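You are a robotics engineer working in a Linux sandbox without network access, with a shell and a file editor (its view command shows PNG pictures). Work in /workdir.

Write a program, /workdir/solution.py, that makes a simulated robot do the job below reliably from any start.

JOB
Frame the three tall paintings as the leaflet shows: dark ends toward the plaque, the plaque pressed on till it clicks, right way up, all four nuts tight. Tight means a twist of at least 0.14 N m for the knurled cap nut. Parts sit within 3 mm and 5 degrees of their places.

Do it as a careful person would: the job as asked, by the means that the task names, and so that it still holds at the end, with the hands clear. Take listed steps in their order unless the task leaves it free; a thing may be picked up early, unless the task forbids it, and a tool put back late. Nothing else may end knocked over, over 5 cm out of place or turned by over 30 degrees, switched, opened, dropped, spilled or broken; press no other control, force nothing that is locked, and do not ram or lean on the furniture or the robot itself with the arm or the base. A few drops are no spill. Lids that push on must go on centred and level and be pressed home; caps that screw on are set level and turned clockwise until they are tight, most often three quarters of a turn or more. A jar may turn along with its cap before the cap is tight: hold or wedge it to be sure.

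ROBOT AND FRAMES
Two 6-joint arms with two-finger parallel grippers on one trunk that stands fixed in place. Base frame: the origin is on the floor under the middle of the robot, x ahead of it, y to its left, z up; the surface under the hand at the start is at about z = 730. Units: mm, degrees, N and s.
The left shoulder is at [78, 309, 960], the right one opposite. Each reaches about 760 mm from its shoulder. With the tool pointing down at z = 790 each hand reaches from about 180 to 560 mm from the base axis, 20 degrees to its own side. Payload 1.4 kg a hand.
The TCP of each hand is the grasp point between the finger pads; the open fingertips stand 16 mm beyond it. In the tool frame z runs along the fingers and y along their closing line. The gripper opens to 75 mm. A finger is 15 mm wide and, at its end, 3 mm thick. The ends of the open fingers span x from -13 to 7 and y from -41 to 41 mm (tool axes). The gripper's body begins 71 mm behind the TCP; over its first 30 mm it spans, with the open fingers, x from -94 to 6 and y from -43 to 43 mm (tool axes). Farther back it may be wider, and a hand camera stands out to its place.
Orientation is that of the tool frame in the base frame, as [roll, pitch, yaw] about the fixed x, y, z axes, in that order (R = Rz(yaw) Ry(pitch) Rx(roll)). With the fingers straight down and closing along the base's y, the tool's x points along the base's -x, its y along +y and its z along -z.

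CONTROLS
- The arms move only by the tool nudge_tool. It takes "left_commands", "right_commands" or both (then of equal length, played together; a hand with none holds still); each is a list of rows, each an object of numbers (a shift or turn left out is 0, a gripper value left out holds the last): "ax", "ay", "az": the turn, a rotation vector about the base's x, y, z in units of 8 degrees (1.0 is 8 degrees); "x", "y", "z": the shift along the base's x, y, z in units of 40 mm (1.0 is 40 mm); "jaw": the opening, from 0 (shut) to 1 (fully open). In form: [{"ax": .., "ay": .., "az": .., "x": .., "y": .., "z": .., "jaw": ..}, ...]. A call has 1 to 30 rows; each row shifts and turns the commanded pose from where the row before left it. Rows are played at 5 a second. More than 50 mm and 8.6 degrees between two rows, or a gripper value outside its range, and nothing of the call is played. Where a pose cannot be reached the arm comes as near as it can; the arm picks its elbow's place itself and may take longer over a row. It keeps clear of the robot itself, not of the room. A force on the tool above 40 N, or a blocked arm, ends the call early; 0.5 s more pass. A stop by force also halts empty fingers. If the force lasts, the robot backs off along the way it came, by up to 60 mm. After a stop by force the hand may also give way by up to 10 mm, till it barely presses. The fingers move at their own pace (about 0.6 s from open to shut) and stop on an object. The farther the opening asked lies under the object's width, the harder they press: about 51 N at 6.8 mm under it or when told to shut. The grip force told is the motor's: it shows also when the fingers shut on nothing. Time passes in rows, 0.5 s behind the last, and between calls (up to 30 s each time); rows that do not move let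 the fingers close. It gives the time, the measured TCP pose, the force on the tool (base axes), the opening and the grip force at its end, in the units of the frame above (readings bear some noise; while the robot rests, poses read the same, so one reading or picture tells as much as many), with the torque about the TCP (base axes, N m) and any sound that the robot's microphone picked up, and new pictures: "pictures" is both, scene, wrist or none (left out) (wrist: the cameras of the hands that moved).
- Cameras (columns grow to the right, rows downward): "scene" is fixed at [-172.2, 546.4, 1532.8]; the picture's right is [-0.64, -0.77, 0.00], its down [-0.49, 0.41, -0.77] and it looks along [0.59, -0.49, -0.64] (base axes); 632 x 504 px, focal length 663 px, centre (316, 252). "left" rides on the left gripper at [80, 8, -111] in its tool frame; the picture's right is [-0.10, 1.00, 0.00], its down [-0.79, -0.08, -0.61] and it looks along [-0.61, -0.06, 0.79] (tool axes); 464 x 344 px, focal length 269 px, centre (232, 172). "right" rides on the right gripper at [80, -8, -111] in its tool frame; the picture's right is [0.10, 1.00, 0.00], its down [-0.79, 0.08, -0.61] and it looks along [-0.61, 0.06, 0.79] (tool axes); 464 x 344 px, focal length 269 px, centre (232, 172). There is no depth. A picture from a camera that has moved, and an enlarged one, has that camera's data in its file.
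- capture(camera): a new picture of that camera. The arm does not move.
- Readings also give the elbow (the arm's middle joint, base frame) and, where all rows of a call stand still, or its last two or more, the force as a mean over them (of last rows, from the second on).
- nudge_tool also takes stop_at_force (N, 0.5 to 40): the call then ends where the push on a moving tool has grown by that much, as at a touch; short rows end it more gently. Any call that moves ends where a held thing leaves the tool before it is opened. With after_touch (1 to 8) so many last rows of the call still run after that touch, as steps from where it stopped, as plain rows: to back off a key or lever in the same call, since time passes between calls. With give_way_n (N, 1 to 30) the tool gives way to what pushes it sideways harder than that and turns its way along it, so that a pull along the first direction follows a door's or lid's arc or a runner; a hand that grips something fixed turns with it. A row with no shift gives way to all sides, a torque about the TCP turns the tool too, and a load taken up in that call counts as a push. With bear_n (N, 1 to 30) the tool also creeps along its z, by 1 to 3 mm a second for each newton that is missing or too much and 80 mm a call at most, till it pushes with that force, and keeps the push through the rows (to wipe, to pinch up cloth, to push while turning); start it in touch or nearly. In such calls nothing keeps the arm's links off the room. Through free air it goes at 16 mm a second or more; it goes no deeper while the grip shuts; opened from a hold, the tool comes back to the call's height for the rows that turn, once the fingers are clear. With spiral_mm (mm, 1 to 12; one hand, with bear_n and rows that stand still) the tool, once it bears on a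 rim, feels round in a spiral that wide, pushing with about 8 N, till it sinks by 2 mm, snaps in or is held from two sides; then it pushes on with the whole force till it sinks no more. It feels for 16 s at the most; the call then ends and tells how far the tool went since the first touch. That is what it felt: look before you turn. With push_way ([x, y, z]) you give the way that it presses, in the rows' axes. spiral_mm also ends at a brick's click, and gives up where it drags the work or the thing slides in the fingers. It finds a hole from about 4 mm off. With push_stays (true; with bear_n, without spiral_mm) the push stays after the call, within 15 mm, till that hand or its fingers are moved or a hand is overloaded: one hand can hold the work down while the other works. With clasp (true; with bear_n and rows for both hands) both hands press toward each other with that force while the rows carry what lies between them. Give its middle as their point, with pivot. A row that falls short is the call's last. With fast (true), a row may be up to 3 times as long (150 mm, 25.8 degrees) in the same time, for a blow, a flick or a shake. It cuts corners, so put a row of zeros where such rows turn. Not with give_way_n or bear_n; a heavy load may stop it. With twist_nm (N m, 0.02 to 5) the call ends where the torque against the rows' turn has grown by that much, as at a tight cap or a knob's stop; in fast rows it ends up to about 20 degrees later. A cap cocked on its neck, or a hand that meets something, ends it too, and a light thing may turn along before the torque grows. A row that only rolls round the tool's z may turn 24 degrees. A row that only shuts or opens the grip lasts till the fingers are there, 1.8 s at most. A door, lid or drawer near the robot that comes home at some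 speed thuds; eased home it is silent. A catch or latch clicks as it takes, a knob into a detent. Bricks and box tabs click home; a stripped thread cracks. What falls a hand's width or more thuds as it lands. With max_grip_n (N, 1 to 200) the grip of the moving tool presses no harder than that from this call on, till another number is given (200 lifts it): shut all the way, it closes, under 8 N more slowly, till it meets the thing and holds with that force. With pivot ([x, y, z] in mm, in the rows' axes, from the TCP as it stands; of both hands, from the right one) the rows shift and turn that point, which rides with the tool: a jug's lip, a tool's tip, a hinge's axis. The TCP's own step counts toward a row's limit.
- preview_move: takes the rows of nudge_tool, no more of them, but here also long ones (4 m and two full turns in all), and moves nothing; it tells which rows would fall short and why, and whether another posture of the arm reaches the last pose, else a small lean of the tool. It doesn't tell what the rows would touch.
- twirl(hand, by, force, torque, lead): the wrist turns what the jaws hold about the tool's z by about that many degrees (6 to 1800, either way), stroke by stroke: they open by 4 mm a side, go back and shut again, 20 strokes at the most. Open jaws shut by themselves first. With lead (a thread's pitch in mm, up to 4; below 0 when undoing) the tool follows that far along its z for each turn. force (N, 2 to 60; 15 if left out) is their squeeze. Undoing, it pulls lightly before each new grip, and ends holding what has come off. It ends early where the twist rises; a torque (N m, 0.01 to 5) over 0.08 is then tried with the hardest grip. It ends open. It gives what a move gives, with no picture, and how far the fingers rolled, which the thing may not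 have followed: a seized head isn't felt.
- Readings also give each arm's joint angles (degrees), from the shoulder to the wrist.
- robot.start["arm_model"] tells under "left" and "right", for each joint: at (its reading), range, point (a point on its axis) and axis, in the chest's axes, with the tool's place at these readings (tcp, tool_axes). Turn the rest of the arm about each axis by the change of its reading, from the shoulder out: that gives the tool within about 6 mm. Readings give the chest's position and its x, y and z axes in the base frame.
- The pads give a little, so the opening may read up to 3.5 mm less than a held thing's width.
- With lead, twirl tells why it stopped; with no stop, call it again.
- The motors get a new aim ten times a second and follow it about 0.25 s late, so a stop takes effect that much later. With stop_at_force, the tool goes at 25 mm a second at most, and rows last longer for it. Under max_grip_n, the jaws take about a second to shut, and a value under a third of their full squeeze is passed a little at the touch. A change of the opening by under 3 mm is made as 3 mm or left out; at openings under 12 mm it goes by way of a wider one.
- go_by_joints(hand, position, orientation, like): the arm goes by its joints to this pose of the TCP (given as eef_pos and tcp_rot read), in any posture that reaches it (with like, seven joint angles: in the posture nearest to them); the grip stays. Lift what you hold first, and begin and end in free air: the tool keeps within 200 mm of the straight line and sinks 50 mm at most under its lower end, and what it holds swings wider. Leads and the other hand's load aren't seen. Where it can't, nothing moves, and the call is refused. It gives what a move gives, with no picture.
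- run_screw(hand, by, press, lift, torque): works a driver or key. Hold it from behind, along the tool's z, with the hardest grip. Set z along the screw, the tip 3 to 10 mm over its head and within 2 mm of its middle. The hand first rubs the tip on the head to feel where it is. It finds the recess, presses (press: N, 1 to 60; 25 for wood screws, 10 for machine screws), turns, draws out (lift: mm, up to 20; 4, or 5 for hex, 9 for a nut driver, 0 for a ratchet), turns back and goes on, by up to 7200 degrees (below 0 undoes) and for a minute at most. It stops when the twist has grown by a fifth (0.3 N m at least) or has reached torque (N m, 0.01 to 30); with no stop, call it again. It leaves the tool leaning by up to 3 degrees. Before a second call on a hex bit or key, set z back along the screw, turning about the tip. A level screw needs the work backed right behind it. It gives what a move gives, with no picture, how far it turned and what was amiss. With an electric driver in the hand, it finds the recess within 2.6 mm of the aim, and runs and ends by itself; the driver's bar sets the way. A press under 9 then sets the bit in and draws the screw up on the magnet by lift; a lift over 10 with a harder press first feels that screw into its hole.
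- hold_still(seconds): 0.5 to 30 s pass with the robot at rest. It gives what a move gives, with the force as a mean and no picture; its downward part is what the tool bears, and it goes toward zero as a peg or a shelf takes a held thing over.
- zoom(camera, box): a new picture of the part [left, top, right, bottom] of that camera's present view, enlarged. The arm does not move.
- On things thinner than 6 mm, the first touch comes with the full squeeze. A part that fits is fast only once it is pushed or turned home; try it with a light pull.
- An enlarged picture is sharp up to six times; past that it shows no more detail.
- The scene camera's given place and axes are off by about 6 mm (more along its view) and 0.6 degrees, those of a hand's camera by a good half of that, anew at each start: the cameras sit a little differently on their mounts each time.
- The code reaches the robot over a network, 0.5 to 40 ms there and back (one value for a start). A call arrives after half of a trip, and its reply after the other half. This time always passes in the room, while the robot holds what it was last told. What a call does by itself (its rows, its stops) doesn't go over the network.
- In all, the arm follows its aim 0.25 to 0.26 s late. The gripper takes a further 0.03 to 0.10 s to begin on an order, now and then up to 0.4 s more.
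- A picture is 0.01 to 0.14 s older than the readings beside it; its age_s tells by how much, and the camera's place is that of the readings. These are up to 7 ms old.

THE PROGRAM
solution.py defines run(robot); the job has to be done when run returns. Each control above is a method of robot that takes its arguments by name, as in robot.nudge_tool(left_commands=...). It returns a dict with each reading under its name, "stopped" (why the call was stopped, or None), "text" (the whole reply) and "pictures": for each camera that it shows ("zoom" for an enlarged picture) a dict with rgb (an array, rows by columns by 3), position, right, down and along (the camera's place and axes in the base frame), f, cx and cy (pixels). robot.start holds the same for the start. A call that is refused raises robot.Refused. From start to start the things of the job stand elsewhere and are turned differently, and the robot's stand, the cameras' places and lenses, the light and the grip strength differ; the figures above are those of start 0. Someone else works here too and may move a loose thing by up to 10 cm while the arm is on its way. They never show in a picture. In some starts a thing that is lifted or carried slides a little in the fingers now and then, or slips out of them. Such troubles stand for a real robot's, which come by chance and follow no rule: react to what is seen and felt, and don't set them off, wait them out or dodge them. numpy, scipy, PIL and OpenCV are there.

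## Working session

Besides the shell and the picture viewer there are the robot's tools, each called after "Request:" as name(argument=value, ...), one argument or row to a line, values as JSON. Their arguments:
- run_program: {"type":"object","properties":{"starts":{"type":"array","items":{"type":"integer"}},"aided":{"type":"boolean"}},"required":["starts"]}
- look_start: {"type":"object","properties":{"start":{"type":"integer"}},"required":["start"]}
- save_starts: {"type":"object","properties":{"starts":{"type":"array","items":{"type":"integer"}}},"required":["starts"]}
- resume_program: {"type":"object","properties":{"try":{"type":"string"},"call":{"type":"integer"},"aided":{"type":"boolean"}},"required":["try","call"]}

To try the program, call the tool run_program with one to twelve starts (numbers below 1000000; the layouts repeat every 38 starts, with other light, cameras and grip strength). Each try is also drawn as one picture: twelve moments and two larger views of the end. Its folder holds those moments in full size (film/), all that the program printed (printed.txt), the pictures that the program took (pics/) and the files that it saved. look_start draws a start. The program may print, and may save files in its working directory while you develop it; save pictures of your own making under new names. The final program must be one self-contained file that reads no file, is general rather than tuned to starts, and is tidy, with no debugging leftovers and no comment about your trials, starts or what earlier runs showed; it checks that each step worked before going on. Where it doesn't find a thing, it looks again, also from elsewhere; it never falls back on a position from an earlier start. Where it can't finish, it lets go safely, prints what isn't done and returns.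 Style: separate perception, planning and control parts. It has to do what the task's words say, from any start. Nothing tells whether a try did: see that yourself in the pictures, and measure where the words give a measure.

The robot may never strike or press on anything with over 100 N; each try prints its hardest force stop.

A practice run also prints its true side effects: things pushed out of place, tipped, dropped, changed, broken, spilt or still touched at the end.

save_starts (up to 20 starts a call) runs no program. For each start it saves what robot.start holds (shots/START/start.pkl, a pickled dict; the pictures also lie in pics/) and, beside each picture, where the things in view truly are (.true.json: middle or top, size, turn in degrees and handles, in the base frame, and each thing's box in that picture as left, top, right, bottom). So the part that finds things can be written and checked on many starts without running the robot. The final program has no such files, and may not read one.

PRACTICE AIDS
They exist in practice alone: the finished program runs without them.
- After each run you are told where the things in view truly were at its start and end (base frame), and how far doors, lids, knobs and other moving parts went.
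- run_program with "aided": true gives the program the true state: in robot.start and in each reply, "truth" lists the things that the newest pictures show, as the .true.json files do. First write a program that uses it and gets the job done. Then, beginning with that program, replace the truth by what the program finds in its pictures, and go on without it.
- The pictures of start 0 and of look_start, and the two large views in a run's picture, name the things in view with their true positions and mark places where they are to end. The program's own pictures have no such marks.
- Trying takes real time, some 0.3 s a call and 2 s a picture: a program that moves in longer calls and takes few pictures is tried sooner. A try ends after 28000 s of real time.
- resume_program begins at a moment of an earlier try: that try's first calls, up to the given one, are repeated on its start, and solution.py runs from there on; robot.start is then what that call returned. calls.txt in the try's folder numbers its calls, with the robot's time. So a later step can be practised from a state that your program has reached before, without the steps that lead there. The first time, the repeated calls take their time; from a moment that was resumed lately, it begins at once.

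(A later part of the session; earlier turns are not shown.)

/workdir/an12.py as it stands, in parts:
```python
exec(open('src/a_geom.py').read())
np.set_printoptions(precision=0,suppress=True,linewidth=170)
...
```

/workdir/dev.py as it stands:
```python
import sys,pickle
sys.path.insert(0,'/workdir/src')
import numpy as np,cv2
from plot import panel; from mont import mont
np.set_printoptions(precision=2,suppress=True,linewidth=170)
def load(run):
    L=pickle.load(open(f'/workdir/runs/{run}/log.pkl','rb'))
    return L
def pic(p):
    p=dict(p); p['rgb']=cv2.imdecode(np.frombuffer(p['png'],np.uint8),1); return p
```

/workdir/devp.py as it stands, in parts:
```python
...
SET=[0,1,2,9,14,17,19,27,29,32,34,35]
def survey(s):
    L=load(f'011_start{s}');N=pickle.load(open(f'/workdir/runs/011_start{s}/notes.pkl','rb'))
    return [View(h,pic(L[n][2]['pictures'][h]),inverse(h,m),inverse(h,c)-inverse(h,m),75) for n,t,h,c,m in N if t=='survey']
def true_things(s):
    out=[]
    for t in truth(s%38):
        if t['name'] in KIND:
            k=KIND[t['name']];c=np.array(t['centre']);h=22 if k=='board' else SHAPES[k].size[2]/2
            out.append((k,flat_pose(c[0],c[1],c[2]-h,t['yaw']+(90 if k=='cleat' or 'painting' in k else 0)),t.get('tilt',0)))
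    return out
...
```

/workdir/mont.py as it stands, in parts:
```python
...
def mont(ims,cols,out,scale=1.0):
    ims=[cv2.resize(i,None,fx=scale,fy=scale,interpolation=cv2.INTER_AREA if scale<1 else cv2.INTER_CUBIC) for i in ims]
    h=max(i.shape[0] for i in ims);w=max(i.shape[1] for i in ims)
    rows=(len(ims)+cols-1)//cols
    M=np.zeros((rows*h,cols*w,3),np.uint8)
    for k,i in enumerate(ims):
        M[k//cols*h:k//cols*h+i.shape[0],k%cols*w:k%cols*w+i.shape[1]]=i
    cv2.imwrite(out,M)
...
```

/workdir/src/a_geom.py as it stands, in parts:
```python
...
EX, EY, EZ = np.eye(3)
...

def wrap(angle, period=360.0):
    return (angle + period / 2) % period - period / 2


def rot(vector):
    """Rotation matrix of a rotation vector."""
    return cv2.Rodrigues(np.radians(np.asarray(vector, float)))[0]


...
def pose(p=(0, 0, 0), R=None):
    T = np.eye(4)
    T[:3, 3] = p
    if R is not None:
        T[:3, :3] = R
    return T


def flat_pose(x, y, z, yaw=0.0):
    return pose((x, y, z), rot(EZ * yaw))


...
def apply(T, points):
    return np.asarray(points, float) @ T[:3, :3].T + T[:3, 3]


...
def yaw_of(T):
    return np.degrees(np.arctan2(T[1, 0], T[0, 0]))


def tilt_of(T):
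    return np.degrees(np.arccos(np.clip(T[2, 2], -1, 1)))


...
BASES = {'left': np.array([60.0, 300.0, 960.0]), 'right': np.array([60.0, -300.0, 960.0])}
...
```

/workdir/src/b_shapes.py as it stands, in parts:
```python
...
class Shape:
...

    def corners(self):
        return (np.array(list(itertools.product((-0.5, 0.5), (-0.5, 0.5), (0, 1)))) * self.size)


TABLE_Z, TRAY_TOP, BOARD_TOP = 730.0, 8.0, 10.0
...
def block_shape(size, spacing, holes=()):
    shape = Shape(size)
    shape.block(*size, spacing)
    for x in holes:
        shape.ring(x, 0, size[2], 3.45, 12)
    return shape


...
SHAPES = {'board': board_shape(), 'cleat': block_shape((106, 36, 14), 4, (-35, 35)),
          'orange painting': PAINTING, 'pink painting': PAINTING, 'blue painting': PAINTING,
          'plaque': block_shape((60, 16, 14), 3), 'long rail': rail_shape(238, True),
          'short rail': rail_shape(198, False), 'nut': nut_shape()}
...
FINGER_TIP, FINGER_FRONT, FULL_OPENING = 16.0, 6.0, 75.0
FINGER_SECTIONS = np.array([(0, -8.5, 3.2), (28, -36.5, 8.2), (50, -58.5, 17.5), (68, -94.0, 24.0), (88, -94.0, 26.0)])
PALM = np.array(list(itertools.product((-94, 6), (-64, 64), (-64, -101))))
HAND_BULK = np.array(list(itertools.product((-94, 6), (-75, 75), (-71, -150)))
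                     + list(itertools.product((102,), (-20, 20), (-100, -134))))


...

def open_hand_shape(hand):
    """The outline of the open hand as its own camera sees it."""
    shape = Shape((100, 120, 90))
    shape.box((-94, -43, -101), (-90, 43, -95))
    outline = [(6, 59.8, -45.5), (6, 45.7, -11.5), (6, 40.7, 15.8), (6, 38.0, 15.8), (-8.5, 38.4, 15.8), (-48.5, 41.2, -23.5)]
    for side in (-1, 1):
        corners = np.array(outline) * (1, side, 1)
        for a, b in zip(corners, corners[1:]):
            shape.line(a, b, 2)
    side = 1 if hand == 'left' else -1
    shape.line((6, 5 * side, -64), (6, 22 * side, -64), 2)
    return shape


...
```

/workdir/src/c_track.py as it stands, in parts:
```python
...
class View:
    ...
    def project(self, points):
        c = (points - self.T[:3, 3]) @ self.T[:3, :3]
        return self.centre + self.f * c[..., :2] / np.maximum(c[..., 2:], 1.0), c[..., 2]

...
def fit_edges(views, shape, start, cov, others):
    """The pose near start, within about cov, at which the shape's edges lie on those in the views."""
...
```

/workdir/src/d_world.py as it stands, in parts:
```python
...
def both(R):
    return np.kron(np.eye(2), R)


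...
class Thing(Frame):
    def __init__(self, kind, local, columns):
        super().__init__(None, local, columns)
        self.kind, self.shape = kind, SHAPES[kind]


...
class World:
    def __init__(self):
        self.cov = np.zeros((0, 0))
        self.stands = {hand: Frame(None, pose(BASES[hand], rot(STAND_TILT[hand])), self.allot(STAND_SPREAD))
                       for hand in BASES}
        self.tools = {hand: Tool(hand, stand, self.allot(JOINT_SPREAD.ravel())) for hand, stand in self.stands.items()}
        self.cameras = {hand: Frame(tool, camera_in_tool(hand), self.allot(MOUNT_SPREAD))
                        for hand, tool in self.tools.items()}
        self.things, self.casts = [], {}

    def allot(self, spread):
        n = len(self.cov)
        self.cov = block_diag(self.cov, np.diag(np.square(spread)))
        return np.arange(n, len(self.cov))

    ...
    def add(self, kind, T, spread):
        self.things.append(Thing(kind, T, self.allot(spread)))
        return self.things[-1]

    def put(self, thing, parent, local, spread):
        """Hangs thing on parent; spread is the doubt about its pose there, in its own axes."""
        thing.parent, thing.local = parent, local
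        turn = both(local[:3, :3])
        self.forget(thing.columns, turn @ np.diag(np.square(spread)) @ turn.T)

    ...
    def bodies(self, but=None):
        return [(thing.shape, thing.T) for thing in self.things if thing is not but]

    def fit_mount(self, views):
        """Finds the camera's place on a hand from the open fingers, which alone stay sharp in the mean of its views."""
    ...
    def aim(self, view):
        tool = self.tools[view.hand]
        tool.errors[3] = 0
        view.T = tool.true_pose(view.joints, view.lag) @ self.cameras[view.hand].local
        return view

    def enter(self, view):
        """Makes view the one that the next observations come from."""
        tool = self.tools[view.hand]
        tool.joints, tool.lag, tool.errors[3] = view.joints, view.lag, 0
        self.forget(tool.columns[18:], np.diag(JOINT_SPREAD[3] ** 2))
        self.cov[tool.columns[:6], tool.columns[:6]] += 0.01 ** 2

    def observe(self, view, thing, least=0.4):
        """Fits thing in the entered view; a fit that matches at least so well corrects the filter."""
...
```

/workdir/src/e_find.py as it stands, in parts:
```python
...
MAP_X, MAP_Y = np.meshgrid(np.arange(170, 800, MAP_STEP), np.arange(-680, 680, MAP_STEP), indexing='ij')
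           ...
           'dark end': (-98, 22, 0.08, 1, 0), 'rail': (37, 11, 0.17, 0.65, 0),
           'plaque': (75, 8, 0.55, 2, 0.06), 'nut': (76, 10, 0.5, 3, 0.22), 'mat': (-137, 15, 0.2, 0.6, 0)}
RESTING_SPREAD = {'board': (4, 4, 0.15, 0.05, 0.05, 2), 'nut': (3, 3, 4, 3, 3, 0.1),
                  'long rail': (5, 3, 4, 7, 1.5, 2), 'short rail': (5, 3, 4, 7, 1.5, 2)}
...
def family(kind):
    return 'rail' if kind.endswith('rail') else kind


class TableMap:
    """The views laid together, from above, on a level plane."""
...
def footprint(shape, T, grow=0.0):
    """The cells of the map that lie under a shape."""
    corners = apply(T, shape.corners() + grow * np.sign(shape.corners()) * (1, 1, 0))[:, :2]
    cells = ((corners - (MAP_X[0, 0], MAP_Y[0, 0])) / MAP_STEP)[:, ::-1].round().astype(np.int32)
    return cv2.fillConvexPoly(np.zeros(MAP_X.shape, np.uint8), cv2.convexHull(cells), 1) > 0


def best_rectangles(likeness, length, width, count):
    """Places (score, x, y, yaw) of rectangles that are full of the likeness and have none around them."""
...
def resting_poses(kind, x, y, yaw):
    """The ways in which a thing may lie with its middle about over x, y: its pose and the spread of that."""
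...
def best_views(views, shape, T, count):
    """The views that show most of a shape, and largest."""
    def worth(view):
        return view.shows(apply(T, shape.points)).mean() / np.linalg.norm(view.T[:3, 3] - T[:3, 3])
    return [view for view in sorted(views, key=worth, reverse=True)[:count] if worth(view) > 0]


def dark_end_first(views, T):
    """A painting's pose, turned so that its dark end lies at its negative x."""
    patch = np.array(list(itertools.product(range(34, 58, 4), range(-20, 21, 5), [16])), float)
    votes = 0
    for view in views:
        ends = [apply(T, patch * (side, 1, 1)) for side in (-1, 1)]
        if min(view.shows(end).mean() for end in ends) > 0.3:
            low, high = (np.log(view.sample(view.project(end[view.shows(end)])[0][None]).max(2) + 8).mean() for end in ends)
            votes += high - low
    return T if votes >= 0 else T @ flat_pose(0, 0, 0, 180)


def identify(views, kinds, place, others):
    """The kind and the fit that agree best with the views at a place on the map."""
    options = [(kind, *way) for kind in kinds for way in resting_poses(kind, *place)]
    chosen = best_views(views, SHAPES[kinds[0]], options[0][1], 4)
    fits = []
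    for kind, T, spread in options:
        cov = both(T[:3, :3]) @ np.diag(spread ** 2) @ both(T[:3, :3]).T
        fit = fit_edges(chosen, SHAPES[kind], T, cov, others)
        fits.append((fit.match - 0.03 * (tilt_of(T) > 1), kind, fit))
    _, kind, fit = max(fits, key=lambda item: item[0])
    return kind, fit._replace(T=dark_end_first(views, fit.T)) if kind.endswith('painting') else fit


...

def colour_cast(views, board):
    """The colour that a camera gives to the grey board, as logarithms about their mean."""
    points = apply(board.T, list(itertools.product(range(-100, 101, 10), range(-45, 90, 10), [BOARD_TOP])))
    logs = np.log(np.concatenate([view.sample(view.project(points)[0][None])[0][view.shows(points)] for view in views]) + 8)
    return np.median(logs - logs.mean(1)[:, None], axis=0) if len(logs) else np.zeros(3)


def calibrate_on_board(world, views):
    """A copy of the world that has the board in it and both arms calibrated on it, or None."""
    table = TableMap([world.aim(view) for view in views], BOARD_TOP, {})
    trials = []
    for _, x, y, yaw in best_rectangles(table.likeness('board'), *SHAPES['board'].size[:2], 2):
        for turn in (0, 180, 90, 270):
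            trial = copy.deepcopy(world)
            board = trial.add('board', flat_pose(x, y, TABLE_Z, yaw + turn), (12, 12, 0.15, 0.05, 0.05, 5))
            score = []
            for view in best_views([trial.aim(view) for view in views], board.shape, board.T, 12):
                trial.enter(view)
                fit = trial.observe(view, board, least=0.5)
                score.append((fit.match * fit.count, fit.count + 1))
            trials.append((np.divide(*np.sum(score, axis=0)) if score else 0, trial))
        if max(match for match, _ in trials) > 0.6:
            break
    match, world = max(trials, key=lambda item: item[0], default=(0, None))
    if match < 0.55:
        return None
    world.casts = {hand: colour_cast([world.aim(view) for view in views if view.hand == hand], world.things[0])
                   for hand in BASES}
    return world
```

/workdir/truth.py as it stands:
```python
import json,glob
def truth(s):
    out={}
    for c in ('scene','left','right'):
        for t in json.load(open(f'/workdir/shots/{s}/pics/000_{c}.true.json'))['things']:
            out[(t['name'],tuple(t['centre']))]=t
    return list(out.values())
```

View /workdir/v/a.png

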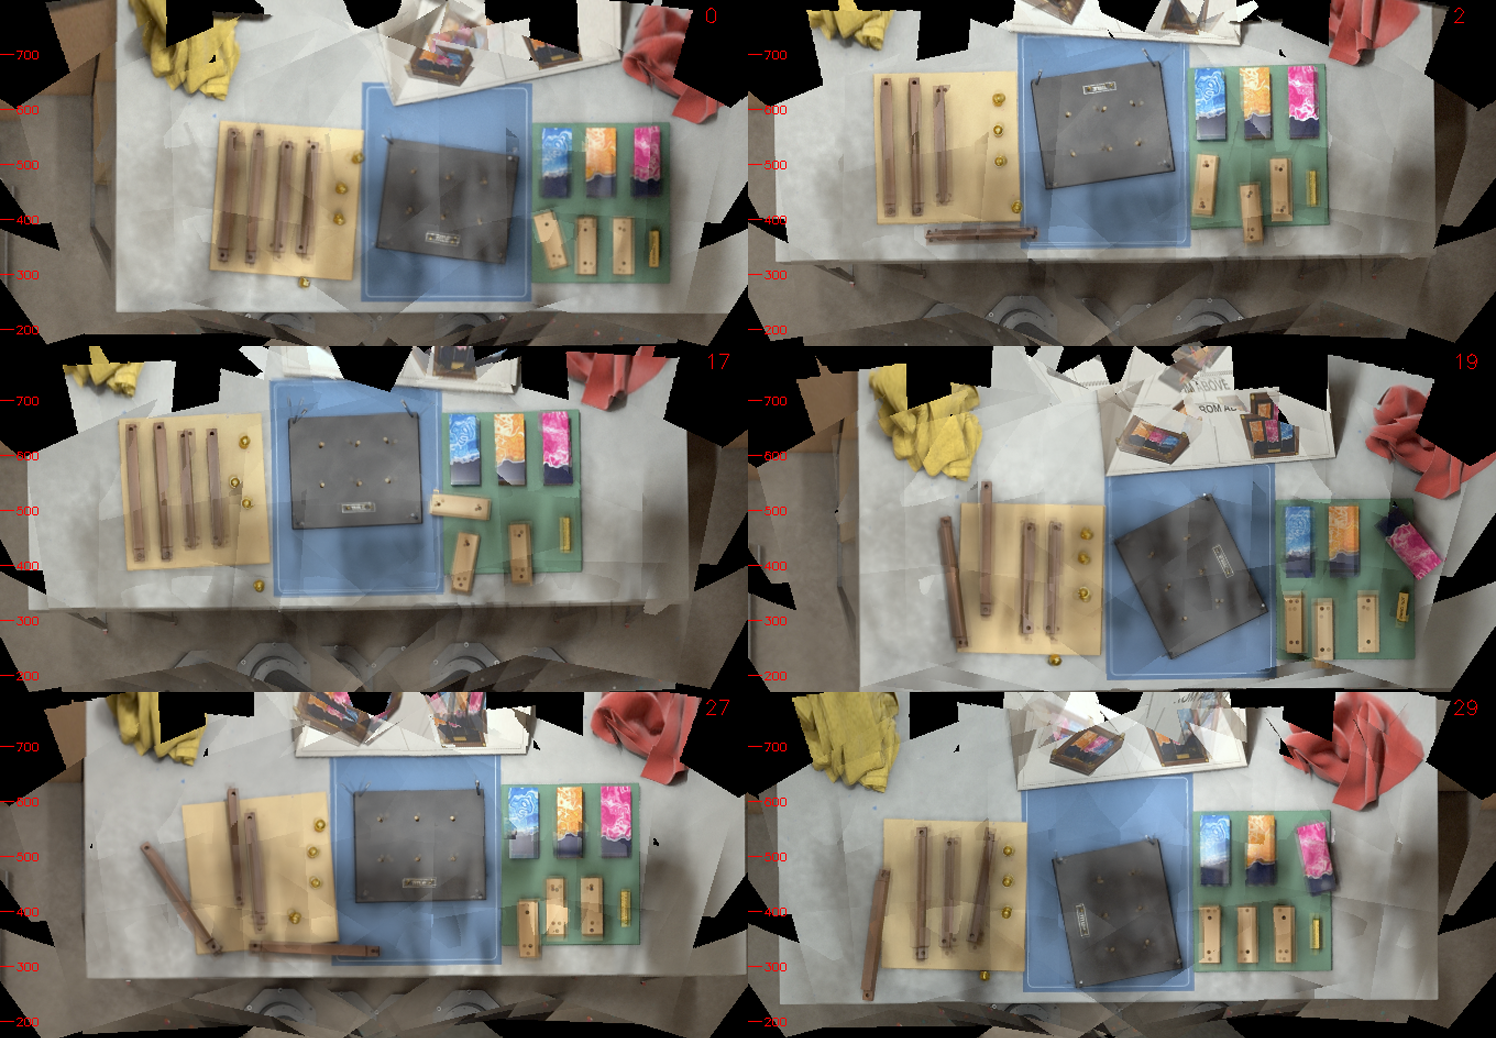

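```bash
cd /workdir && cat > an24.py <<'E'
from devp import *
for s in (0,2,17,19,27,29):
    V=survey(s);W=pickle.load(open(f'/tmp/C{s}.pkl','rb'))
    t=TableMap([W.aim(v) for v in V],8,W.casts)
    P=[T for k,T,_ in true_things(s) if k=='blue painting'][0][:2,3];B=W.things[0].T[:2,3]
    out=[]
    for name,sel in (('green',(abs(wrap(t.hue-150))<45)&(t.saturation>.15)&(abs(MAP_Y-P[1]+80)<110)&(abs(MAP_X-P[0]+70)<130)),('yellow',(abs(MAP_Y-B[1]-290)<90)&(abs(MAP_X-P[0]+70)<120)&(t.light>np.median(t.light[(abs(MAP_Y-B[1]-290)<90)&(abs(MAP_X-P[0]+70)<120)])))):
        out+=[name,np.percentile(t.hue[sel]%360,[10,50,90]).round(),np.percentile(t.saturation[sel],[10,50,90])]
    print(s,*out)
E
python3 an24.py; python3 - <<'E'
import pickle
L=pickle.load(open('/workdir/runs/008_start10/log.pkl','rb'))
for n,k,r in L[1:3]:print(n,{a:b for a,b in r.items() if a!='pictures' and a!='text'},r['text'][:1500])
E
```

```text
0 green [130. 143. 149.] [0.27 0.33 0.37] yellow [60. 65. 68.] [0.34 0.38 0.44]
2 green [133. 145. 149.] [0.27 0.33 0.36] yellow [65. 68. 73.] [0.33 0.35 0.4 ]
17 green [136. 145. 150.] [0.28 0.34 0.37] yellow [58. 67. 70.] [0.31 0.35 0.39]
19 green [132. 144. 150.] [0.29 0.35 0.38] yellow [64. 66. 67.] [0.36 0.39 0.42]
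27 green [130. 141. 147.] [0.28 0.34 0.37] yellow [63. 64. 67.] [0.35 0.38 0.41]
29 green [131. 143. 148.] [0.27 0.33 0.35] yellow [62. 68. 70.] [0.32 0.36 0.4 ]
nudge_tool {'stopped': None, 'time': 2.6, 'left_eef_pos': [280.7, 398.8, 948.6], 'left_tcp_rot': [-179.8, -0.7, -179.7], 'left_force': [6.0, 1.2, 1.6], 'left_mean force': [6.35, 1.49, 2.2], 'left_moment': [-0.06, 0.07, 0.11], 'left_opening': 75.0, 'left_gripper_force': 0.1, 'left_joint angles': [-20.5, 3.4, 0.0, 108.4, 68.9, 90.1, -20.3], 'left_elbow': [93.8, 313.1, 1224.0], 'right_eef_pos': [316.9, -98.1, 948.8], 'right_tcp_rot': [179.2, 0.0, -179.4], 'right_force': [-0.7, -0.6, -0.5], 'right_mean force': [-0.35, -0.11, -0.11], 'right_moment': [-0.03, 0.0, 0.01], 'right_opening': 75.0, 'right_gripper_force': 0.1, 'right_joint angles': [33.6, 19.8, 0.0, 88.4, 71.4, 89.3, 33.0], 'right_elbow': [151.0, -240.1, 1208.1], "left joints allow a turn about the tool's z of": [100.0, -150.0], 'chest position': [0.1, 0.1, 960.1], 'chest axes': [[1.0, 0.0, 0.0], [0.0, 1.0, 0.0], [0.0, 0.0, 1.0]], 'truth': [{'name': 'frame back board', 'centre': [475.0, 10.0, 752.0], 'size': [238.0, 198.0, 44.0], 'yaw': -85.0, 'tilt': 0, 'foot_top_z': [730.0, 774.0]}, {'name': 'mounting cleat', 'centre': [352.0, -168.0, 745.0], 'size': [36.0, 106.0, 14.0], 'yaw': -90.0, 'tilt': 0, 'foot_top_z': [738.0, 752.0]}, {'name': 'tall orange painting', 'centre': [500.0, -260.0, 746.0], 'size': [50.0, 120.0, 16.0], 'yaw': -90.0, 'tilt': 0, 'foot_top_z': [738.0, 754.0]}, {'name': 'mounting cleat', 'centre': [352.0, -234.0, 745.0], 'size': [36.0, 106.0, 14.0], 'yaw': -90.0, 'tilt': 0, 'foot_top_z': [738.0, 752.0]}, {'name': 'tall pink painting', 'centre': [500.0, -342.0, 746.0], 'size': [50.0, 120.0, 16.0], 'yaw': -90.0, 'tilt': 0, 'foot_top_z': [738.0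, 754.0]}, {'name': 'mounting cleat', 'centre': [352.0, -300.0, 745.0], 'size': [36.0, 106.0, 14.0], 'yaw': -90.0, 'tilt': 0, 'foot_top_z': [738.0, 752.0]}, {'name': 'tall blue painting', 'centre': [500.0, -178.0, 746.0], 'size': [50.0, 120.0, 16.0], 'yaw': -90.0, 'tilt': 0, 'foot_top_z': [738.0, 754.0]}, {'name': 'long frame rail', 'centre': [389.0, 456.0, 739.0], 'size': [238.0, 18.0, 24.0], 'yaw': -5.0, 'tilt': 90, 'foot_top_z': [730.0, 748.0]}, {'name': 'short frame rail', 'centre': [430.0, 315.0, 750.0], 'size': [198.0, 18.0, 24.0], 'yaw': 0.0, 'tilt': 0, 'foot_top_z': [738.0, 762.0]}, {'name': 'long frame rail', 'centre': [430.0, 363.0, 750.0], 'size': [238.0, 18.0, 24.0], 'yaw': 0.0, 'tilt': 0, 'foot_top_z': [738.0, 762.0]}, {'name': 'short frame rail', 'centre': [430.0, 267.0, 750.0], 'size': [198.0, 18.0, 24.0], 'yaw': 0.0, 'tilt': 0, 'foot_top_z': [738.0, 762.0]}, {'name': 'title plaque', 'centre': [352.0, -358.0, 745.0], 'size': [60.0, 16.0, 14.0], 'yaw': 0.0, 'tilt': 0, 'foot_top_z': [738.0, 752.0]}, {'name': 'knurled cap nut', 'centre': [270.0, 264.0, 738.0], 'size': [19.0, 19.0, 16.0], 'yaw': -146.0, 'tilt': 0, 'foot_top_z': [730.0, 746.0]}, {'name': 'knurled cap nut', 'centre': [403.0, 210.0, 746.0], 'size': [19.0, 19.0, 16.0], 'yaw': -90.0, 'tilt': 0, 'foot_top_z': [738.0, 754.0]}, {'name': 'knurled cap nut', 'centre': [439.0, 218.0, 746.0], 'size': [19.0, 19.0, 16.0], 'yaw': -19.0, 'tilt': 0, 'foot_top_z': [738.0, 754.0]}, {'name': 'knurled cap nut', 'centre': [511.0, 210.0, 746.0], 'size': [19.0, 19.0, 16.0], 'yaw': -90.0, 'tilt': 0, 'foot_top_z': [738.0, 754.0]}]} time: 2.6
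left_eef_pos: [280.7, 398.8, 948.6]
left_tcp_rot: [-179.8, -0.7, -179.7]
left_force: [6.0, 1.2, 1.6]
left_mean force: [6.35, 1.49, 2.2]
left_moment: [-0.06, 0.07, 0.11]
left_opening: 75.0
left_gripper_force: 0.1
left_joint angles: [-20.5, 3.4, 0.0, 108.4, 68.9, 90.1, -20.3]
left_elbow: [93.8, 313.1, 1224.0]
right_eef_pos: [316.9, -98.1, 948.8]
right_tcp_rot: [179.2, 0.0, -179.4]
right_force: [-0.7, -0.6, -0.5]
right_mean force: [-0.35, -0.11, -0.11]
right_moment: [-0.03, 0.0, 0.01]
right_opening: 75.0
right_gripper_force: 0.1
right_joint angles: [33.6, 19.8, 0.0, 88.4, 71.4, 89.3, 33.0]
right_elbow: [151.0, -240.1, 1208.1]
left joints allow a turn about the tool's z of: [100.0, -150.0]
chest position: [0.1, 0.1, 960.1]
chest axes: [[1.0, 0.0, 0.0], [0.0, 1.0, 0.0], [0.0, 0.0, 1.0]]
nudge_tool {'stopped': None, 'time': 5.9, 'left_eef_pos': [280.5, 398.8, 948.4], 'left_tcp_rot': [-179.8, -0.7, -179.8], 'left_force': [6.5, 1.9, 2.1], 'left_mean force': [6.11, 1.37, 2.06], 'left_moment': [-0.05, 0.09, 0.05], 'left_opening': 75.0, 'left_gripper_force': 0.0, 'left_joint angles': [-20.5, 3.4, 0.0, 108.5, 68.9, 90.1, -20.3], 'left_elbow': [93.0, 312.9, 1224.0], 'right_eef_pos': [401.2, -192.5, 836.4], 'right_tcp_rot': [-179.6, -18.6, -102.0], 'right_force': [-1.4, 0.6, 2.2], 'right_mean force': [-0.12, 1.28, 2.81], 'right_moment': [0.06, 0.08, -0.08], 'right_opening': 38.0, 'right_gripper_force': 0.1, 'right_joint angles': [29.1, 42.2, 0.0, 85.7, 64.3, 104.2, -47.4], 'right_elbow': [232.0, -204.0, 1155.9], "right joints allow a turn about the tool's z of": [170.0, -70.0], 'chest position': [0.1, 0.1, 960.1], 'chest axes': [[1.0, 0.0, 0.0], [0.0, 1.0, 0.0], [0.0, 0.0, 1.0]], 'truth': [{'name': 'frame back board', 'centre': [475.0, 10.0, 752.0], 'size': [238.0, 198.0, 44.0], 'yaw':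 -85.0, 'tilt': 0, 'foot_top_z': [730.0, 774.0]}, {'name': 'mounting cleat', 'centre': [352.0, -168.0, 745.0], 'size': [36.0, 106.0, 14.0], 'yaw': -90.0, 'tilt': 0, 'foot_top_z': [738.0, 752.0]}, {'name': 'tall orange painting', 'centre': [500.0, -260.0, 746.0], 'size': [50.0, 120.0, 16.0], 'yaw': -90.0, 'tilt': 0, 'foot_top_z': [738.0, 754.0]}, {'name': 'mounting cleat', 'centre': [352.0, -234.0, 745.0], 'size': [36.0, 106.0, 14.0], 'yaw': -90.0, 'tilt': 0, 'foot_top_z': [738.0, 752.0]}, {'name': 'tall pink painting', 'centre': [500.0, -342.0, 746.0], 'size': [50.0, 120.0, 16.0], 'yaw': -90.0, 'tilt': 0, 'foot_top_z': [738.0, 754.0]}, {'name': 'mounting cleat', 'centre': [352.0, -300.0, 745.0], 'size': [36.0, 106.0, 14.0], 'yaw': -90.0, 'tilt': 0, 'foot_top_z': [738.0, 752.0]}, {'name': 'tall blue painting', 'centre': [500.0, -178.0, 746.0], 'size': [50.0, 120.0, 16.0], 'yaw': -90.0, 'tilt': 0, 'foot_top_z': [738.0, 754.0]}, {'name': 'long frame rail', 'centre': [389.0, 456.0, 739.0], 'size': [238.0, 18.0, 24.0], 'yaw': -5.0, 'tilt': 90, 'foot_top_z': [730.0, 748.0]}, {'name': 'short frame rail', 'centre': [430.0, 315.0, 750.0], 'size': [198.0, 18.0, 24.0], 'yaw': 0.0, 'tilt': 0, 'foot_top_z': [738.0, 762.0]}, {'name': 'long frame rail', 'centre': [430.0, 363.0, 750.0], 'size': [238.0, 18.0, 24.0], 'yaw': 0.0, 'tilt': 0, 'foot_top_z': [738.0, 762.0]}, {'name': 'short frame rail', 'centre': [430.0, 267.0, 750.0], 'size': [198.0, 18.0, 24.0], 'yaw': 0.0, 'tilt': 0, 'foot_top_z': [738.0, 762.0]}, {'name': 'title plaque', 'centre': [352.0, -358.0, 745.0], 'size': [60.0, 16.0, 14.0], 'yaw': 0.0, 'tilt': 0, 'foot_top_z': [738.0, 752.0]}, {'name': 'knurled cap nut', 'centre': [270.0, 264.0, 738.0], 'size': [19.0, 19.0, 16.0], 'yaw': -146.0, 'tilt': 0, 'foot_top_z': [730.0, 746.0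]}, {'name': 'knurled cap nut', 'centre': [403.0, 210.0, 746.0], 'size': [19.0, 19.0, 16.0], 'yaw': -90.0, 'tilt': 0, 'foot_top_z': [738.0, 754.0]}, {'name': 'knurled cap nut', 'centre': [439.0, 218.0, 746.0], 'size': [19.0, 19.0, 16.0], 'yaw': -19.0, 'tilt': 0, 'foot_top_z': [738.0, 754.0]}, {'name': 'knurled cap nut', 'centre': [511.0, 210.0, 746.0], 'size': [19.0, 19.0, 16.0], 'yaw': -90.0, 'tilt': 0, 'foot_top_z': [738.0, 754.0]}]} time: 5.9
left_eef_pos: [280.5, 398.8, 948.4]
left_tcp_rot: [-179.8, -0.7, -179.8]
left_force: [6.5, 1.9, 2.1]
left_mean force: [6.11, 1.37, 2.06]
left_moment: [-0.05, 0.09, 0.05]
left_opening: 75.0
left_gripper_force: 0.0
left_joint angles: [-20.5, 3.4, 0.0, 108.5, 68.9, 90.1, -20.3]
left_elbow: [93.0, 312.9, 1224.0]
right_eef_pos: [401.2, -192.5, 836.4]
right_tcp_rot: [-179.6, -18.6, -102.0]
right_force: [-1.4, 0.6, 2.2]
right_mean force: [-0.12, 1.28, 2.81]
right_moment: [0.06, 0.08, -0.08]
right_opening: 38.0
right_gripper_force: 0.1
right_joint angles: [29.1, 42.2, 0.0, 85.7, 64.3, 104.2, -47.4]
right_elbow: [232.0, -204.0, 1155.9]
right joints allow a turn about the tool's z of: [170.0, -70.0]
chest position: [0.1, 0.1, 960.1]
chest axes: [[1.0, 0.0, 0.0], [0.0, 1.0, 0.0], [0.0, 0.0, 1.0]]
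```

```bash
cd /workdir && python3 - <<'E'
import re
p='src/b_shapes.py';s=open(p).read()
s=s.replace('''    def corners(self):
        return (np.array(list(itertools.product((-0.5, 0.5), (-0.5, 0.5), (0, 1)))) * self.size)
''','''    def distance(self, points):
        """How far the nearest of the points (in the shape's frame) lies outside the solids, at least."""
        beyond = points @ self.normals.reshape(-1, 3).T - self.offsets.ravel()
        return beyond.reshape(len(points), -1, 8).max(axis=2).min()

    def corners(self):
        return grid((-0.5, 0.5), (-0.5, 0.5), (0, 1)) * self.size
''')
s=s.replace("PALM = np.array(list(itertools.product((-94, 6), (-64, 64), (-64, -101))))","PALM = grid((-94, 6), (-64, 64), (-64, -101))")
s=s.replace('''HAND_BULK = np.array(list(itertools.product((-94, 6), (-75, 75), (-71, -150)))
                     + list(itertools.product((102,), (-20, 20), (-100, -134))))
''','''HAND_BULK = np.r_[grid(np.linspace(-94, 6, 9), np.linspace(-43, 43, 8), [-71]),
                  grid(np.linspace(-94, 6, 9), (-75, -60, 60, 75), (-101, -150)),
                  grid((66, 78, 90, 102), (-20, -7, 7, 20), (-100, -134))]
''')
s=s.replace('''def open_hand_shape(hand):''','''def finger_points(opening):
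    """Points all over the two fingers."""
    points = []
    for up in (0, 3, 6, 10, 14, 19, 25, 32, 40, 50, 60, 68):
        back, thick = (np.interp(up, FINGER_SECTIONS[:, 0], FINGER_SECTIONS[:, k]) for k in (1, 2))
        across = np.array([-thick, 0, opening, opening + thick]) - opening / 2
        points.append(grid(np.linspace(back, FINGER_FRONT, 4 + up // 6), across, [FINGER_TIP - up]))
    return np.concatenate(points)


def open_hand_shape(hand):''')
open(p,'w').write(s)
p='src/a_geom.py';s=open(p).read()
s=s.replace('''def wrap(angle''','''def grid(*axes):
    return np.array(list(itertools.product(*axes)), float)


def wrap(angle''')
open(p,'w').write(s)
p='src/d_world.py';s=open(p).read()
s=s.replace('''        self.kind, self.shape = kind, SHAPES[kind]
''','''        self.kind = kind

    @property
    def shape(self):
        return SHAPES[self.kind]

    @property
    def middle(self):
        return apply(self.T, EZ * self.shape.size[2] / 2)
''')
s=s.replace('''        self.things, self.casts = [], {}
''','''        self.things, self.fixtures, self.casts = [], {}, {}
''')
s=s.replace('''        self.things.append(Thing(kind, T, self.allot(spread)))
        return self.things[-1]
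''','''        thing = Thing(kind, T, self.allot(spread))
        self.put(thing, None, T, spread)
        self.things.append(thing)
        return thing

    @property
    def board(self):
        return self.things[0]

    def loose_parts(self):
        return [thing for thing in self.things[1:] if thing.parent is None]
''')
s+='''
    def absorb(self, views, things):
        """Observes the things in all views. Returns how well each one matched, None where it hardly showed."""
        present = [(tool, tool.joints, tool.lag) for tool in self.tools.values()]
        sums = np.zeros((len(things), 2))
        for view in views:
            self.enter(view)
            for total, thing in zip(sums, things):
                fit = self.observe(view, thing)
                total += fit.match * fit.count, fit.count
        for tool, joints, lag in present:
            tool.joints, tool.lag = joints, lag
        return [matched / count if count >= 20 else None for matched, count in sums]
'''
open(p,'w').write(s)
p='src/e_find.py';s=open(p).read()
s=s.replace("""'mat': (-137, 15, 0.2, 0.6, 0)}""","""'mat': (-137, 15, 0.2, 0.6, 0),
           'green tray': (142, 22, 0.18, 0.6, 0), 'yellow tray': (66, 10, 0.25, 0.5, 0)}""")
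s=s.replace("np.array(list(itertools.product(range(34, 58, 4), range(-20, 21, 5), [16])), float)","grid(range(34, 58, 4), range(-20, 21, 5), [16])")
s=s.replace("list(itertools.product(range(-100, 101, 10), range(-45, 90, 10), [BOARD_TOP]))","grid(range(-100, 101, 10), range(-45, 90, 10), [BOARD_TOP])")
a=s.index('def identify(');b=s.index('def colour_cast')
s=s[:a]+'''def identify(views, kind, place, others):
    """The way of lying, at a place on the map, that agrees best with the views."""
    ways = resting_poses(kind, *place)
    chosen = best_views(views, SHAPES[kind], ways[0][0], 4)
    fits = []
    for T, spread in ways:
        turn = both(T[:3, :3])
        fit = fit_edges(chosen, SHAPES[kind], T, turn @ np.diag(spread ** 2) @ turn.T, others)
        fits.append(fit._replace(match=fit.match - 0.03 * (tilt_of(T) > 1) - 0.07 * (tilt_of(T) > 150)))
    fit = max(fits, key=lambda fit: fit.match)
    return fit._replace(T=dark_end_first(views, fit.T)) if kind.endswith('painting') else fit


def find_parts(world, views, wanted, area=True):
    """Adds to the world those of the wanted kinds that the views show in that area of the map."""
    wanted = list(wanted)
    for name in ('pink painting', 'orange painting', 'blue painting', 'cleat', 'rail', 'plaque', 'nut'):
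        kinds = sorted({kind for kind in wanted if family(kind) == name})
        if not kinds:
            continue
        height = TRAY_TOP + 0.7 * SHAPES[kinds[0]].size[2] - 3 * (name == 'nut')
        likeness = TableMap([world.aim(view) for view in views], height, world.casts).likeness(name) * area
        for thing in world.things[1:]:
            likeness[footprint(thing.shape, thing.T, 1)] = 0
        options, found = [], []
        for kind in kinds:
            length, width = SHAPES[kind].size[:2]
            for score, *place in best_rectangles(likeness, length, width, sum(k in kinds for k in wanted) + 2):
                fit = identify(views, kind, place, world.bodies())
                options.append((score + 2 * fit.match + length / 400, kind, fit))
        for _, kind, fit in sorted(options, key=lambda option: -option[0]):
            cells = footprint(SHAPES[kind], fit.T, -2)
            if kind in wanted and fit.match > LEAST_MATCH.get(kind, 0.45) and likeness[cells].mean() > 0.25:
                wanted.remove(kind)
                found.append(world.add(kind, fit.T, (1.5, 1.5, 1.5, 2, 2, 0.1) if kind == 'nut' else (1.5, 1.5, 1.5, 2, 1, 1)))
                likeness[cells] = 0
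        world.absorb(views, found)


def find_fixtures(world, views):
    """Finds the mat and the trays by their colours. The leaflet stands at the far end of the mat."""
    table = TableMap([world.aim(view) for view in views], TRAY_TOP, world.casts)
    covered = np.any([footprint(thing.shape, thing.T, 8) for thing in world.things], axis=0)
    for name, height in (('mat', 0), ('green tray', TRAY_TOP), ('yellow tray', TRAY_TOP)):
        cells = cv2.morphologyEx(np.uint8((table.likeness(name) > 0.5) & ~covered), cv2.MORPH_OPEN, np.ones((3, 3)))
        count, labels = cv2.connectedComponents(cv2.dilate(cells, np.ones((21, 21), np.uint8)))
        if count < 2:
            return False
        cells = (cells > 0) & (labels == np.bincount(labels[cells > 0]).argmax())
        (x, y), size, yaw = cv2.minAreaRect(np.float32(np.c_[MAP_X[cells], MAP_Y[cells]]))
        world.fixtures[name] = block_shape((*size, height + 1), 1000), flat_pose(x, y, TABLE_Z - 1, yaw)
    shape, T = world.fixtures['mat']
    near = pose((apply(T, shape.corners())[:, 0].min(), T[1, 3], TABLE_Z))
    world.fixtures['leaflet'] = block_shape((100, 560, 400), 1000), near @ pose((400, 0, -10), rot(EY * 12))
    return True


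'''+s[b:]
s=s.replace("RESTING_SPREAD = {'board': (4, 4, 0.15, 0.05, 0.05, 2), 'nut'","LEAST_MATCH = {'nut': 0.33}\nRESTING_SPREAD = {'nut'")
s=s.replace('''    """A copy of the world that has the board in it and both arms calibrated on it, or None."""''','''    """Puts the board into the empty world and calibrates both arms on it. Returns whether it was found."""''')
s=s.replace('''    match, world = max(trials, key=lambda item: item[0], default=(0, None))
    if match < 0.55:
        return None
    world.casts = {hand: colour_cast([world.aim(view) for view in views if view.hand == hand], world.things[0])
                   for hand in BASES}
    return world''','''    match, best = max(trials, key=lambda item: item[0], default=(0, None))
    if match < 0.55:
        return False
    vars(world).update(vars(best))
    world.casts = {hand: colour_cast([world.aim(view) for view in views if view.hand == hand], world.board)
                   for hand in BASES}
    return True''')
open(p,'w').write(s)
E
cat > an21.py <<'E'
from devp import *
import sys
ALL=['cleat']*3+['orange painting','pink painting','blue painting','plaque']+['long rail','short rail']*2+['nut']*4
for s in [int(a) for a in sys.argv[1:]] or SET:
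    V=survey(s);W=World();TT=true_things(s);t0=time.time()
    for h in BASES:W.fit_mount([v for v in V if v.hand==h])
    ok=calibrate_on_board(W,V);t1=time.time()
    if not ok:print(s,'NO BOARD');continue
    find_parts(W,V,ALL);find_fixtures(W,V);t2=time.time()
    print(s,len(W.things),'t',round(t1-t0),round(t2-t1),end=' ');E=[]
    c=lambda k,T:apply(T,[0,0,SHAPES[k].size[2]/2]);pairs=[]
    for k,T,tilt in TT:
        m=[t for t in W.things if t.kind==k and np.linalg.norm(t.middle-c(k,T))<25]
        if not m:print('MISSING',k,c(k,T).round(),tilt,end='; ');continue
        pairs.append((k,T,tilt,min(m,key=lambda t:np.linalg.norm(t.middle-c(k,T)))))
    A=np.array([p[3].middle for p in pairs]);B=np.array([c(*p[:2]) for p in pairs]);M=cv2.estimateAffinePartial2D(A[:,:2].copy(),B[:,:2].copy(),method=cv2.LMEDS)[0]
    A[:,:2]=A[:,:2]@M[:,:2].T+M[:,2];g=np.degrees(np.arctan2(M[1,0],M[0,0]))
    for (k,T,tilt,m),e in zip(pairs,A-B):
        dy=wrap(yaw_of(m.T)+g-yaw_of(T),360 if k=='board' or 'paint' in k else 180)*(k!='nut');dt=tilt_of(m.T)-tilt
        if k=='board':e[2]=0
        if abs(dy)>2 or abs(dt)>(5 if k!='nut' else 12) or np.abs(e).max()>4:print('BAD',k,c(k,T).round(),e.round(),round(dy),round(tilt_of(m.T)),tilt,end='; ')
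    print('std',np.std(A-B,0).round(1),[sorted(sh.size[:2].round().astype(int).tolist()) for sh,T in list(W.fixtures.values())[:3]])
    pickle.dump(W,open(f'/tmp/F{s}.pkl','wb'))
E
(python3 an21.py 0 1 2 9 14 17 > /tmp/o1 2>&1 & python3 an21.py 19 27 29 32 34 35 > /tmp/o2 2>&1; wait); cat /tmp/o1 /tmp/o2
```

```text
0 16 t 3 19 MISSING nut [284. 129. 739.] 90; BAD pink painting [ 500. -492.  746.] [ 0.  0. -0.] -1 7 0; std [0.4 0.4 0.7] [[312, 394], [248, 288], [263, 271]]
1 16 t 3 18 MISSING nut [292. 206. 742.] 29; std [0.3 0.3 0.6] [[315, 392], [251, 290], [262, 270]]
2 16 t 3 23 std [0.4 0.4 0.9] [[313, 385], [250, 291], [260, 273]]
9 16 t 3 22 std [0.4 0.3 0.7] [[314, 383], [251, 293], [262, 271]]
14 15 t 3 19 MISSING short rail [371. 154. 739.] 90; std [0.6 0.2 0.9] [[316, 391], [250, 293], [261, 273]]
17 16 t 3 21 std [0.4 0.2 1.1] [[316, 390], [250, 292], [262, 272]]
19 16 t 3 18 std [0.4 0.3 0.7] [[314, 437], [250, 290], [263, 271]]
27 16 t 4 18 BAD plaque [ 402. -458.  745.] [-0. -1. -1.] 0 6 0; std [0.6 0.5 0.8] [[313, 377], [252, 293], [261, 270]]
29 16 t 3 21 BAD nut [279. 245. 739.] [ 1.  0. -0.] 0 3 90; std [0.6 0.2 0.7] [[315, 391], [250, 292], [260, 270]]
32 16 t 3 23 MISSING nut [321. 338. 739.] 90; std [0.4 0.2 0.6] [[314, 380], [252, 290], [261, 271]]
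34 16 t 4 21 BAD plaque [ 455. -457.  745.] [ 0. -1. -2.] -1 6 0; std [0.5 0.3 0.6] [[316, 377], [251, 292], [262, 271]]
35 16 t 3 21 std [0.6 0.3 0.7] [[319, 380], [251, 290], [260, 272]]
```

```bash
cd /workdir && cat > an25.py <<'E'
from devp import *
ims=[]
for s,p in ((0,(284,129,739)),(1,(292,206,742)),(32,(321,338,739)),(29,(279,245,739)),(19,None),(17,None)):
    V=survey(s);W=pickle.load(open(f'/tmp/F{s}.pkl','rb'));TT=true_things(s)
    A=[];B=[]
    for k,T,_ in TT:
        m=[t for t in W.things if t.kind==k and np.linalg.norm(t.T[:2,3]-T[:2,3])<20]
        if m and k!='nut':A.append(T[:2,3]);B.append(m[0].T[:2,3])
    M=cv2.estimateAffinePartial2D(np.array(A),np.array(B),method=cv2.LMEDS)[0]
    if p is None:p=min([apply(T,(0,0,8)) for k,T,_ in TT if k=='nut'],key=lambda p:p[0])
    p=np.r_[M@np.r_[p[:2],1],p[2]]
    t=TableMap([W.aim(v) for v in V],16.2,W.casts);sel=np.hypot(MAP_X-p[0],MAP_Y-p[1])<7
    print(s,[np.percentile(a[sel],[20,50,80]) for a in (t.hue,t.saturation,t.texture)],t.likeness('nut')[sel].mean().round(2),[(round(c[0],2),int(c[1]),int(c[2])) for c in best_rectangles(t.likeness('nut'),19,19,7)][3:])
    for v in best_views(V,SHAPES['nut'],pose(p-(0,0,8)),4):
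        u=v.project(p)[0];ims.append(cv2.resize(cv2.getRectSubPix(v.rgb[...,::-1].astype(np.uint8),(44,44),tuple(u)),None,fx=4,fy=4,interpolation=cv2.INTER_CUBIC))
mont(ims,8,'v/a.png')
s=14;V=survey(s);W=pickle.load(open(f'/tmp/F{s}.pkl','rb'));t=TableMap([W.aim(v) for v in V],24.8,W.casts);L=t.likeness('rail')
for l in (238,198):
  for sc,*pl in best_rectangles(L,l,18,5):
    if abs(pl[0]-371)<30:f=identify(V,'long rail' if l==238 else 'short rail',pl,[]);print(l,sc,pl,f.match,tilt_of(f.T),f.T[:3,3],L[footprint(SHAPES['short rail'],f.T,-2)].mean())
print([(t.kind,t.middle.round()) for t in W.things if 'rail' in t.kind])
E
python3 an25.py
```

```text
0 [array([72.05, 76.97, 85.52]), array([0.3 , 0.39, 0.48]), array([0.25, 0.32, 0.43])] 0.18 [(0.6, 670, 344), (0.55, 696, 368), (0.52, 792, 438), (0.49, 728, 390)]
1 [array([74.46, 75.8 , 77.44]), array([0.58, 0.94, 1.29]), array([0.37, 0.45, 0.5 ])] 0.9 [(0.68, 766, 422), (0.67, 724, 558), (0.61, 290, 210), (0.6, 692, 548)]
32 [array([76.03, 77.53, 79.11]), array([0.6 , 0.86, 1.13]), array([0.47, 0.5 , 0.58])] 0.94 [(0.74, 322, 338), (0.71, 754, 480), (0.67, 772, 482), (0.66, 708, 478)]
29 [array([75.58, 78.15, 81.27]), array([0.9 , 1.07, 1.56]), array([0.4 , 0.59, 0.67])] 0.97 [(0.73, 282, 250), (0.7, 340, -356), (0.67, 378, -356), (0.64, 356, -356)]
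19 [array([75.88, 77.15, 78.71]), array([0.67, 1.2 , 1.47]), array([0.45, 0.54, 0.61])] 0.89 [(0.75, 454, 68), (0.71, 344, -514), (0.67, 230, 124), (0.61, 328, -512)]
17 [array([74.68, 76.77, 77.93]), array([0.8 , 1.11, 1.32]), array([0.48, 0.56, 0.61])] 1.0 [(0.63, 734, 516), (0.62, 704, 444), (0.59, 544, 256), (0.56, 476, -352)]
238 0.41015640925616026 [np.float64(366.0), np.float64(150.0), np.float64(84.0)] 0.4723065717162014 90.5249777603022 [380.36 155.52 735.36] 0.7225037048187126
198 0.48487013280100655 [np.float64(368.0), np.float64(160.0), np.float64(84.84848484848484)] 0.6707421006401955 89.5710918126854 [380.08 156.01 736.34] 0.7315909333317466
[('long rail', array([528., 314., 750.])), ('short rail', array([525., 218., 749.])), ('long rail', array([499., 400., 749.]))]
```

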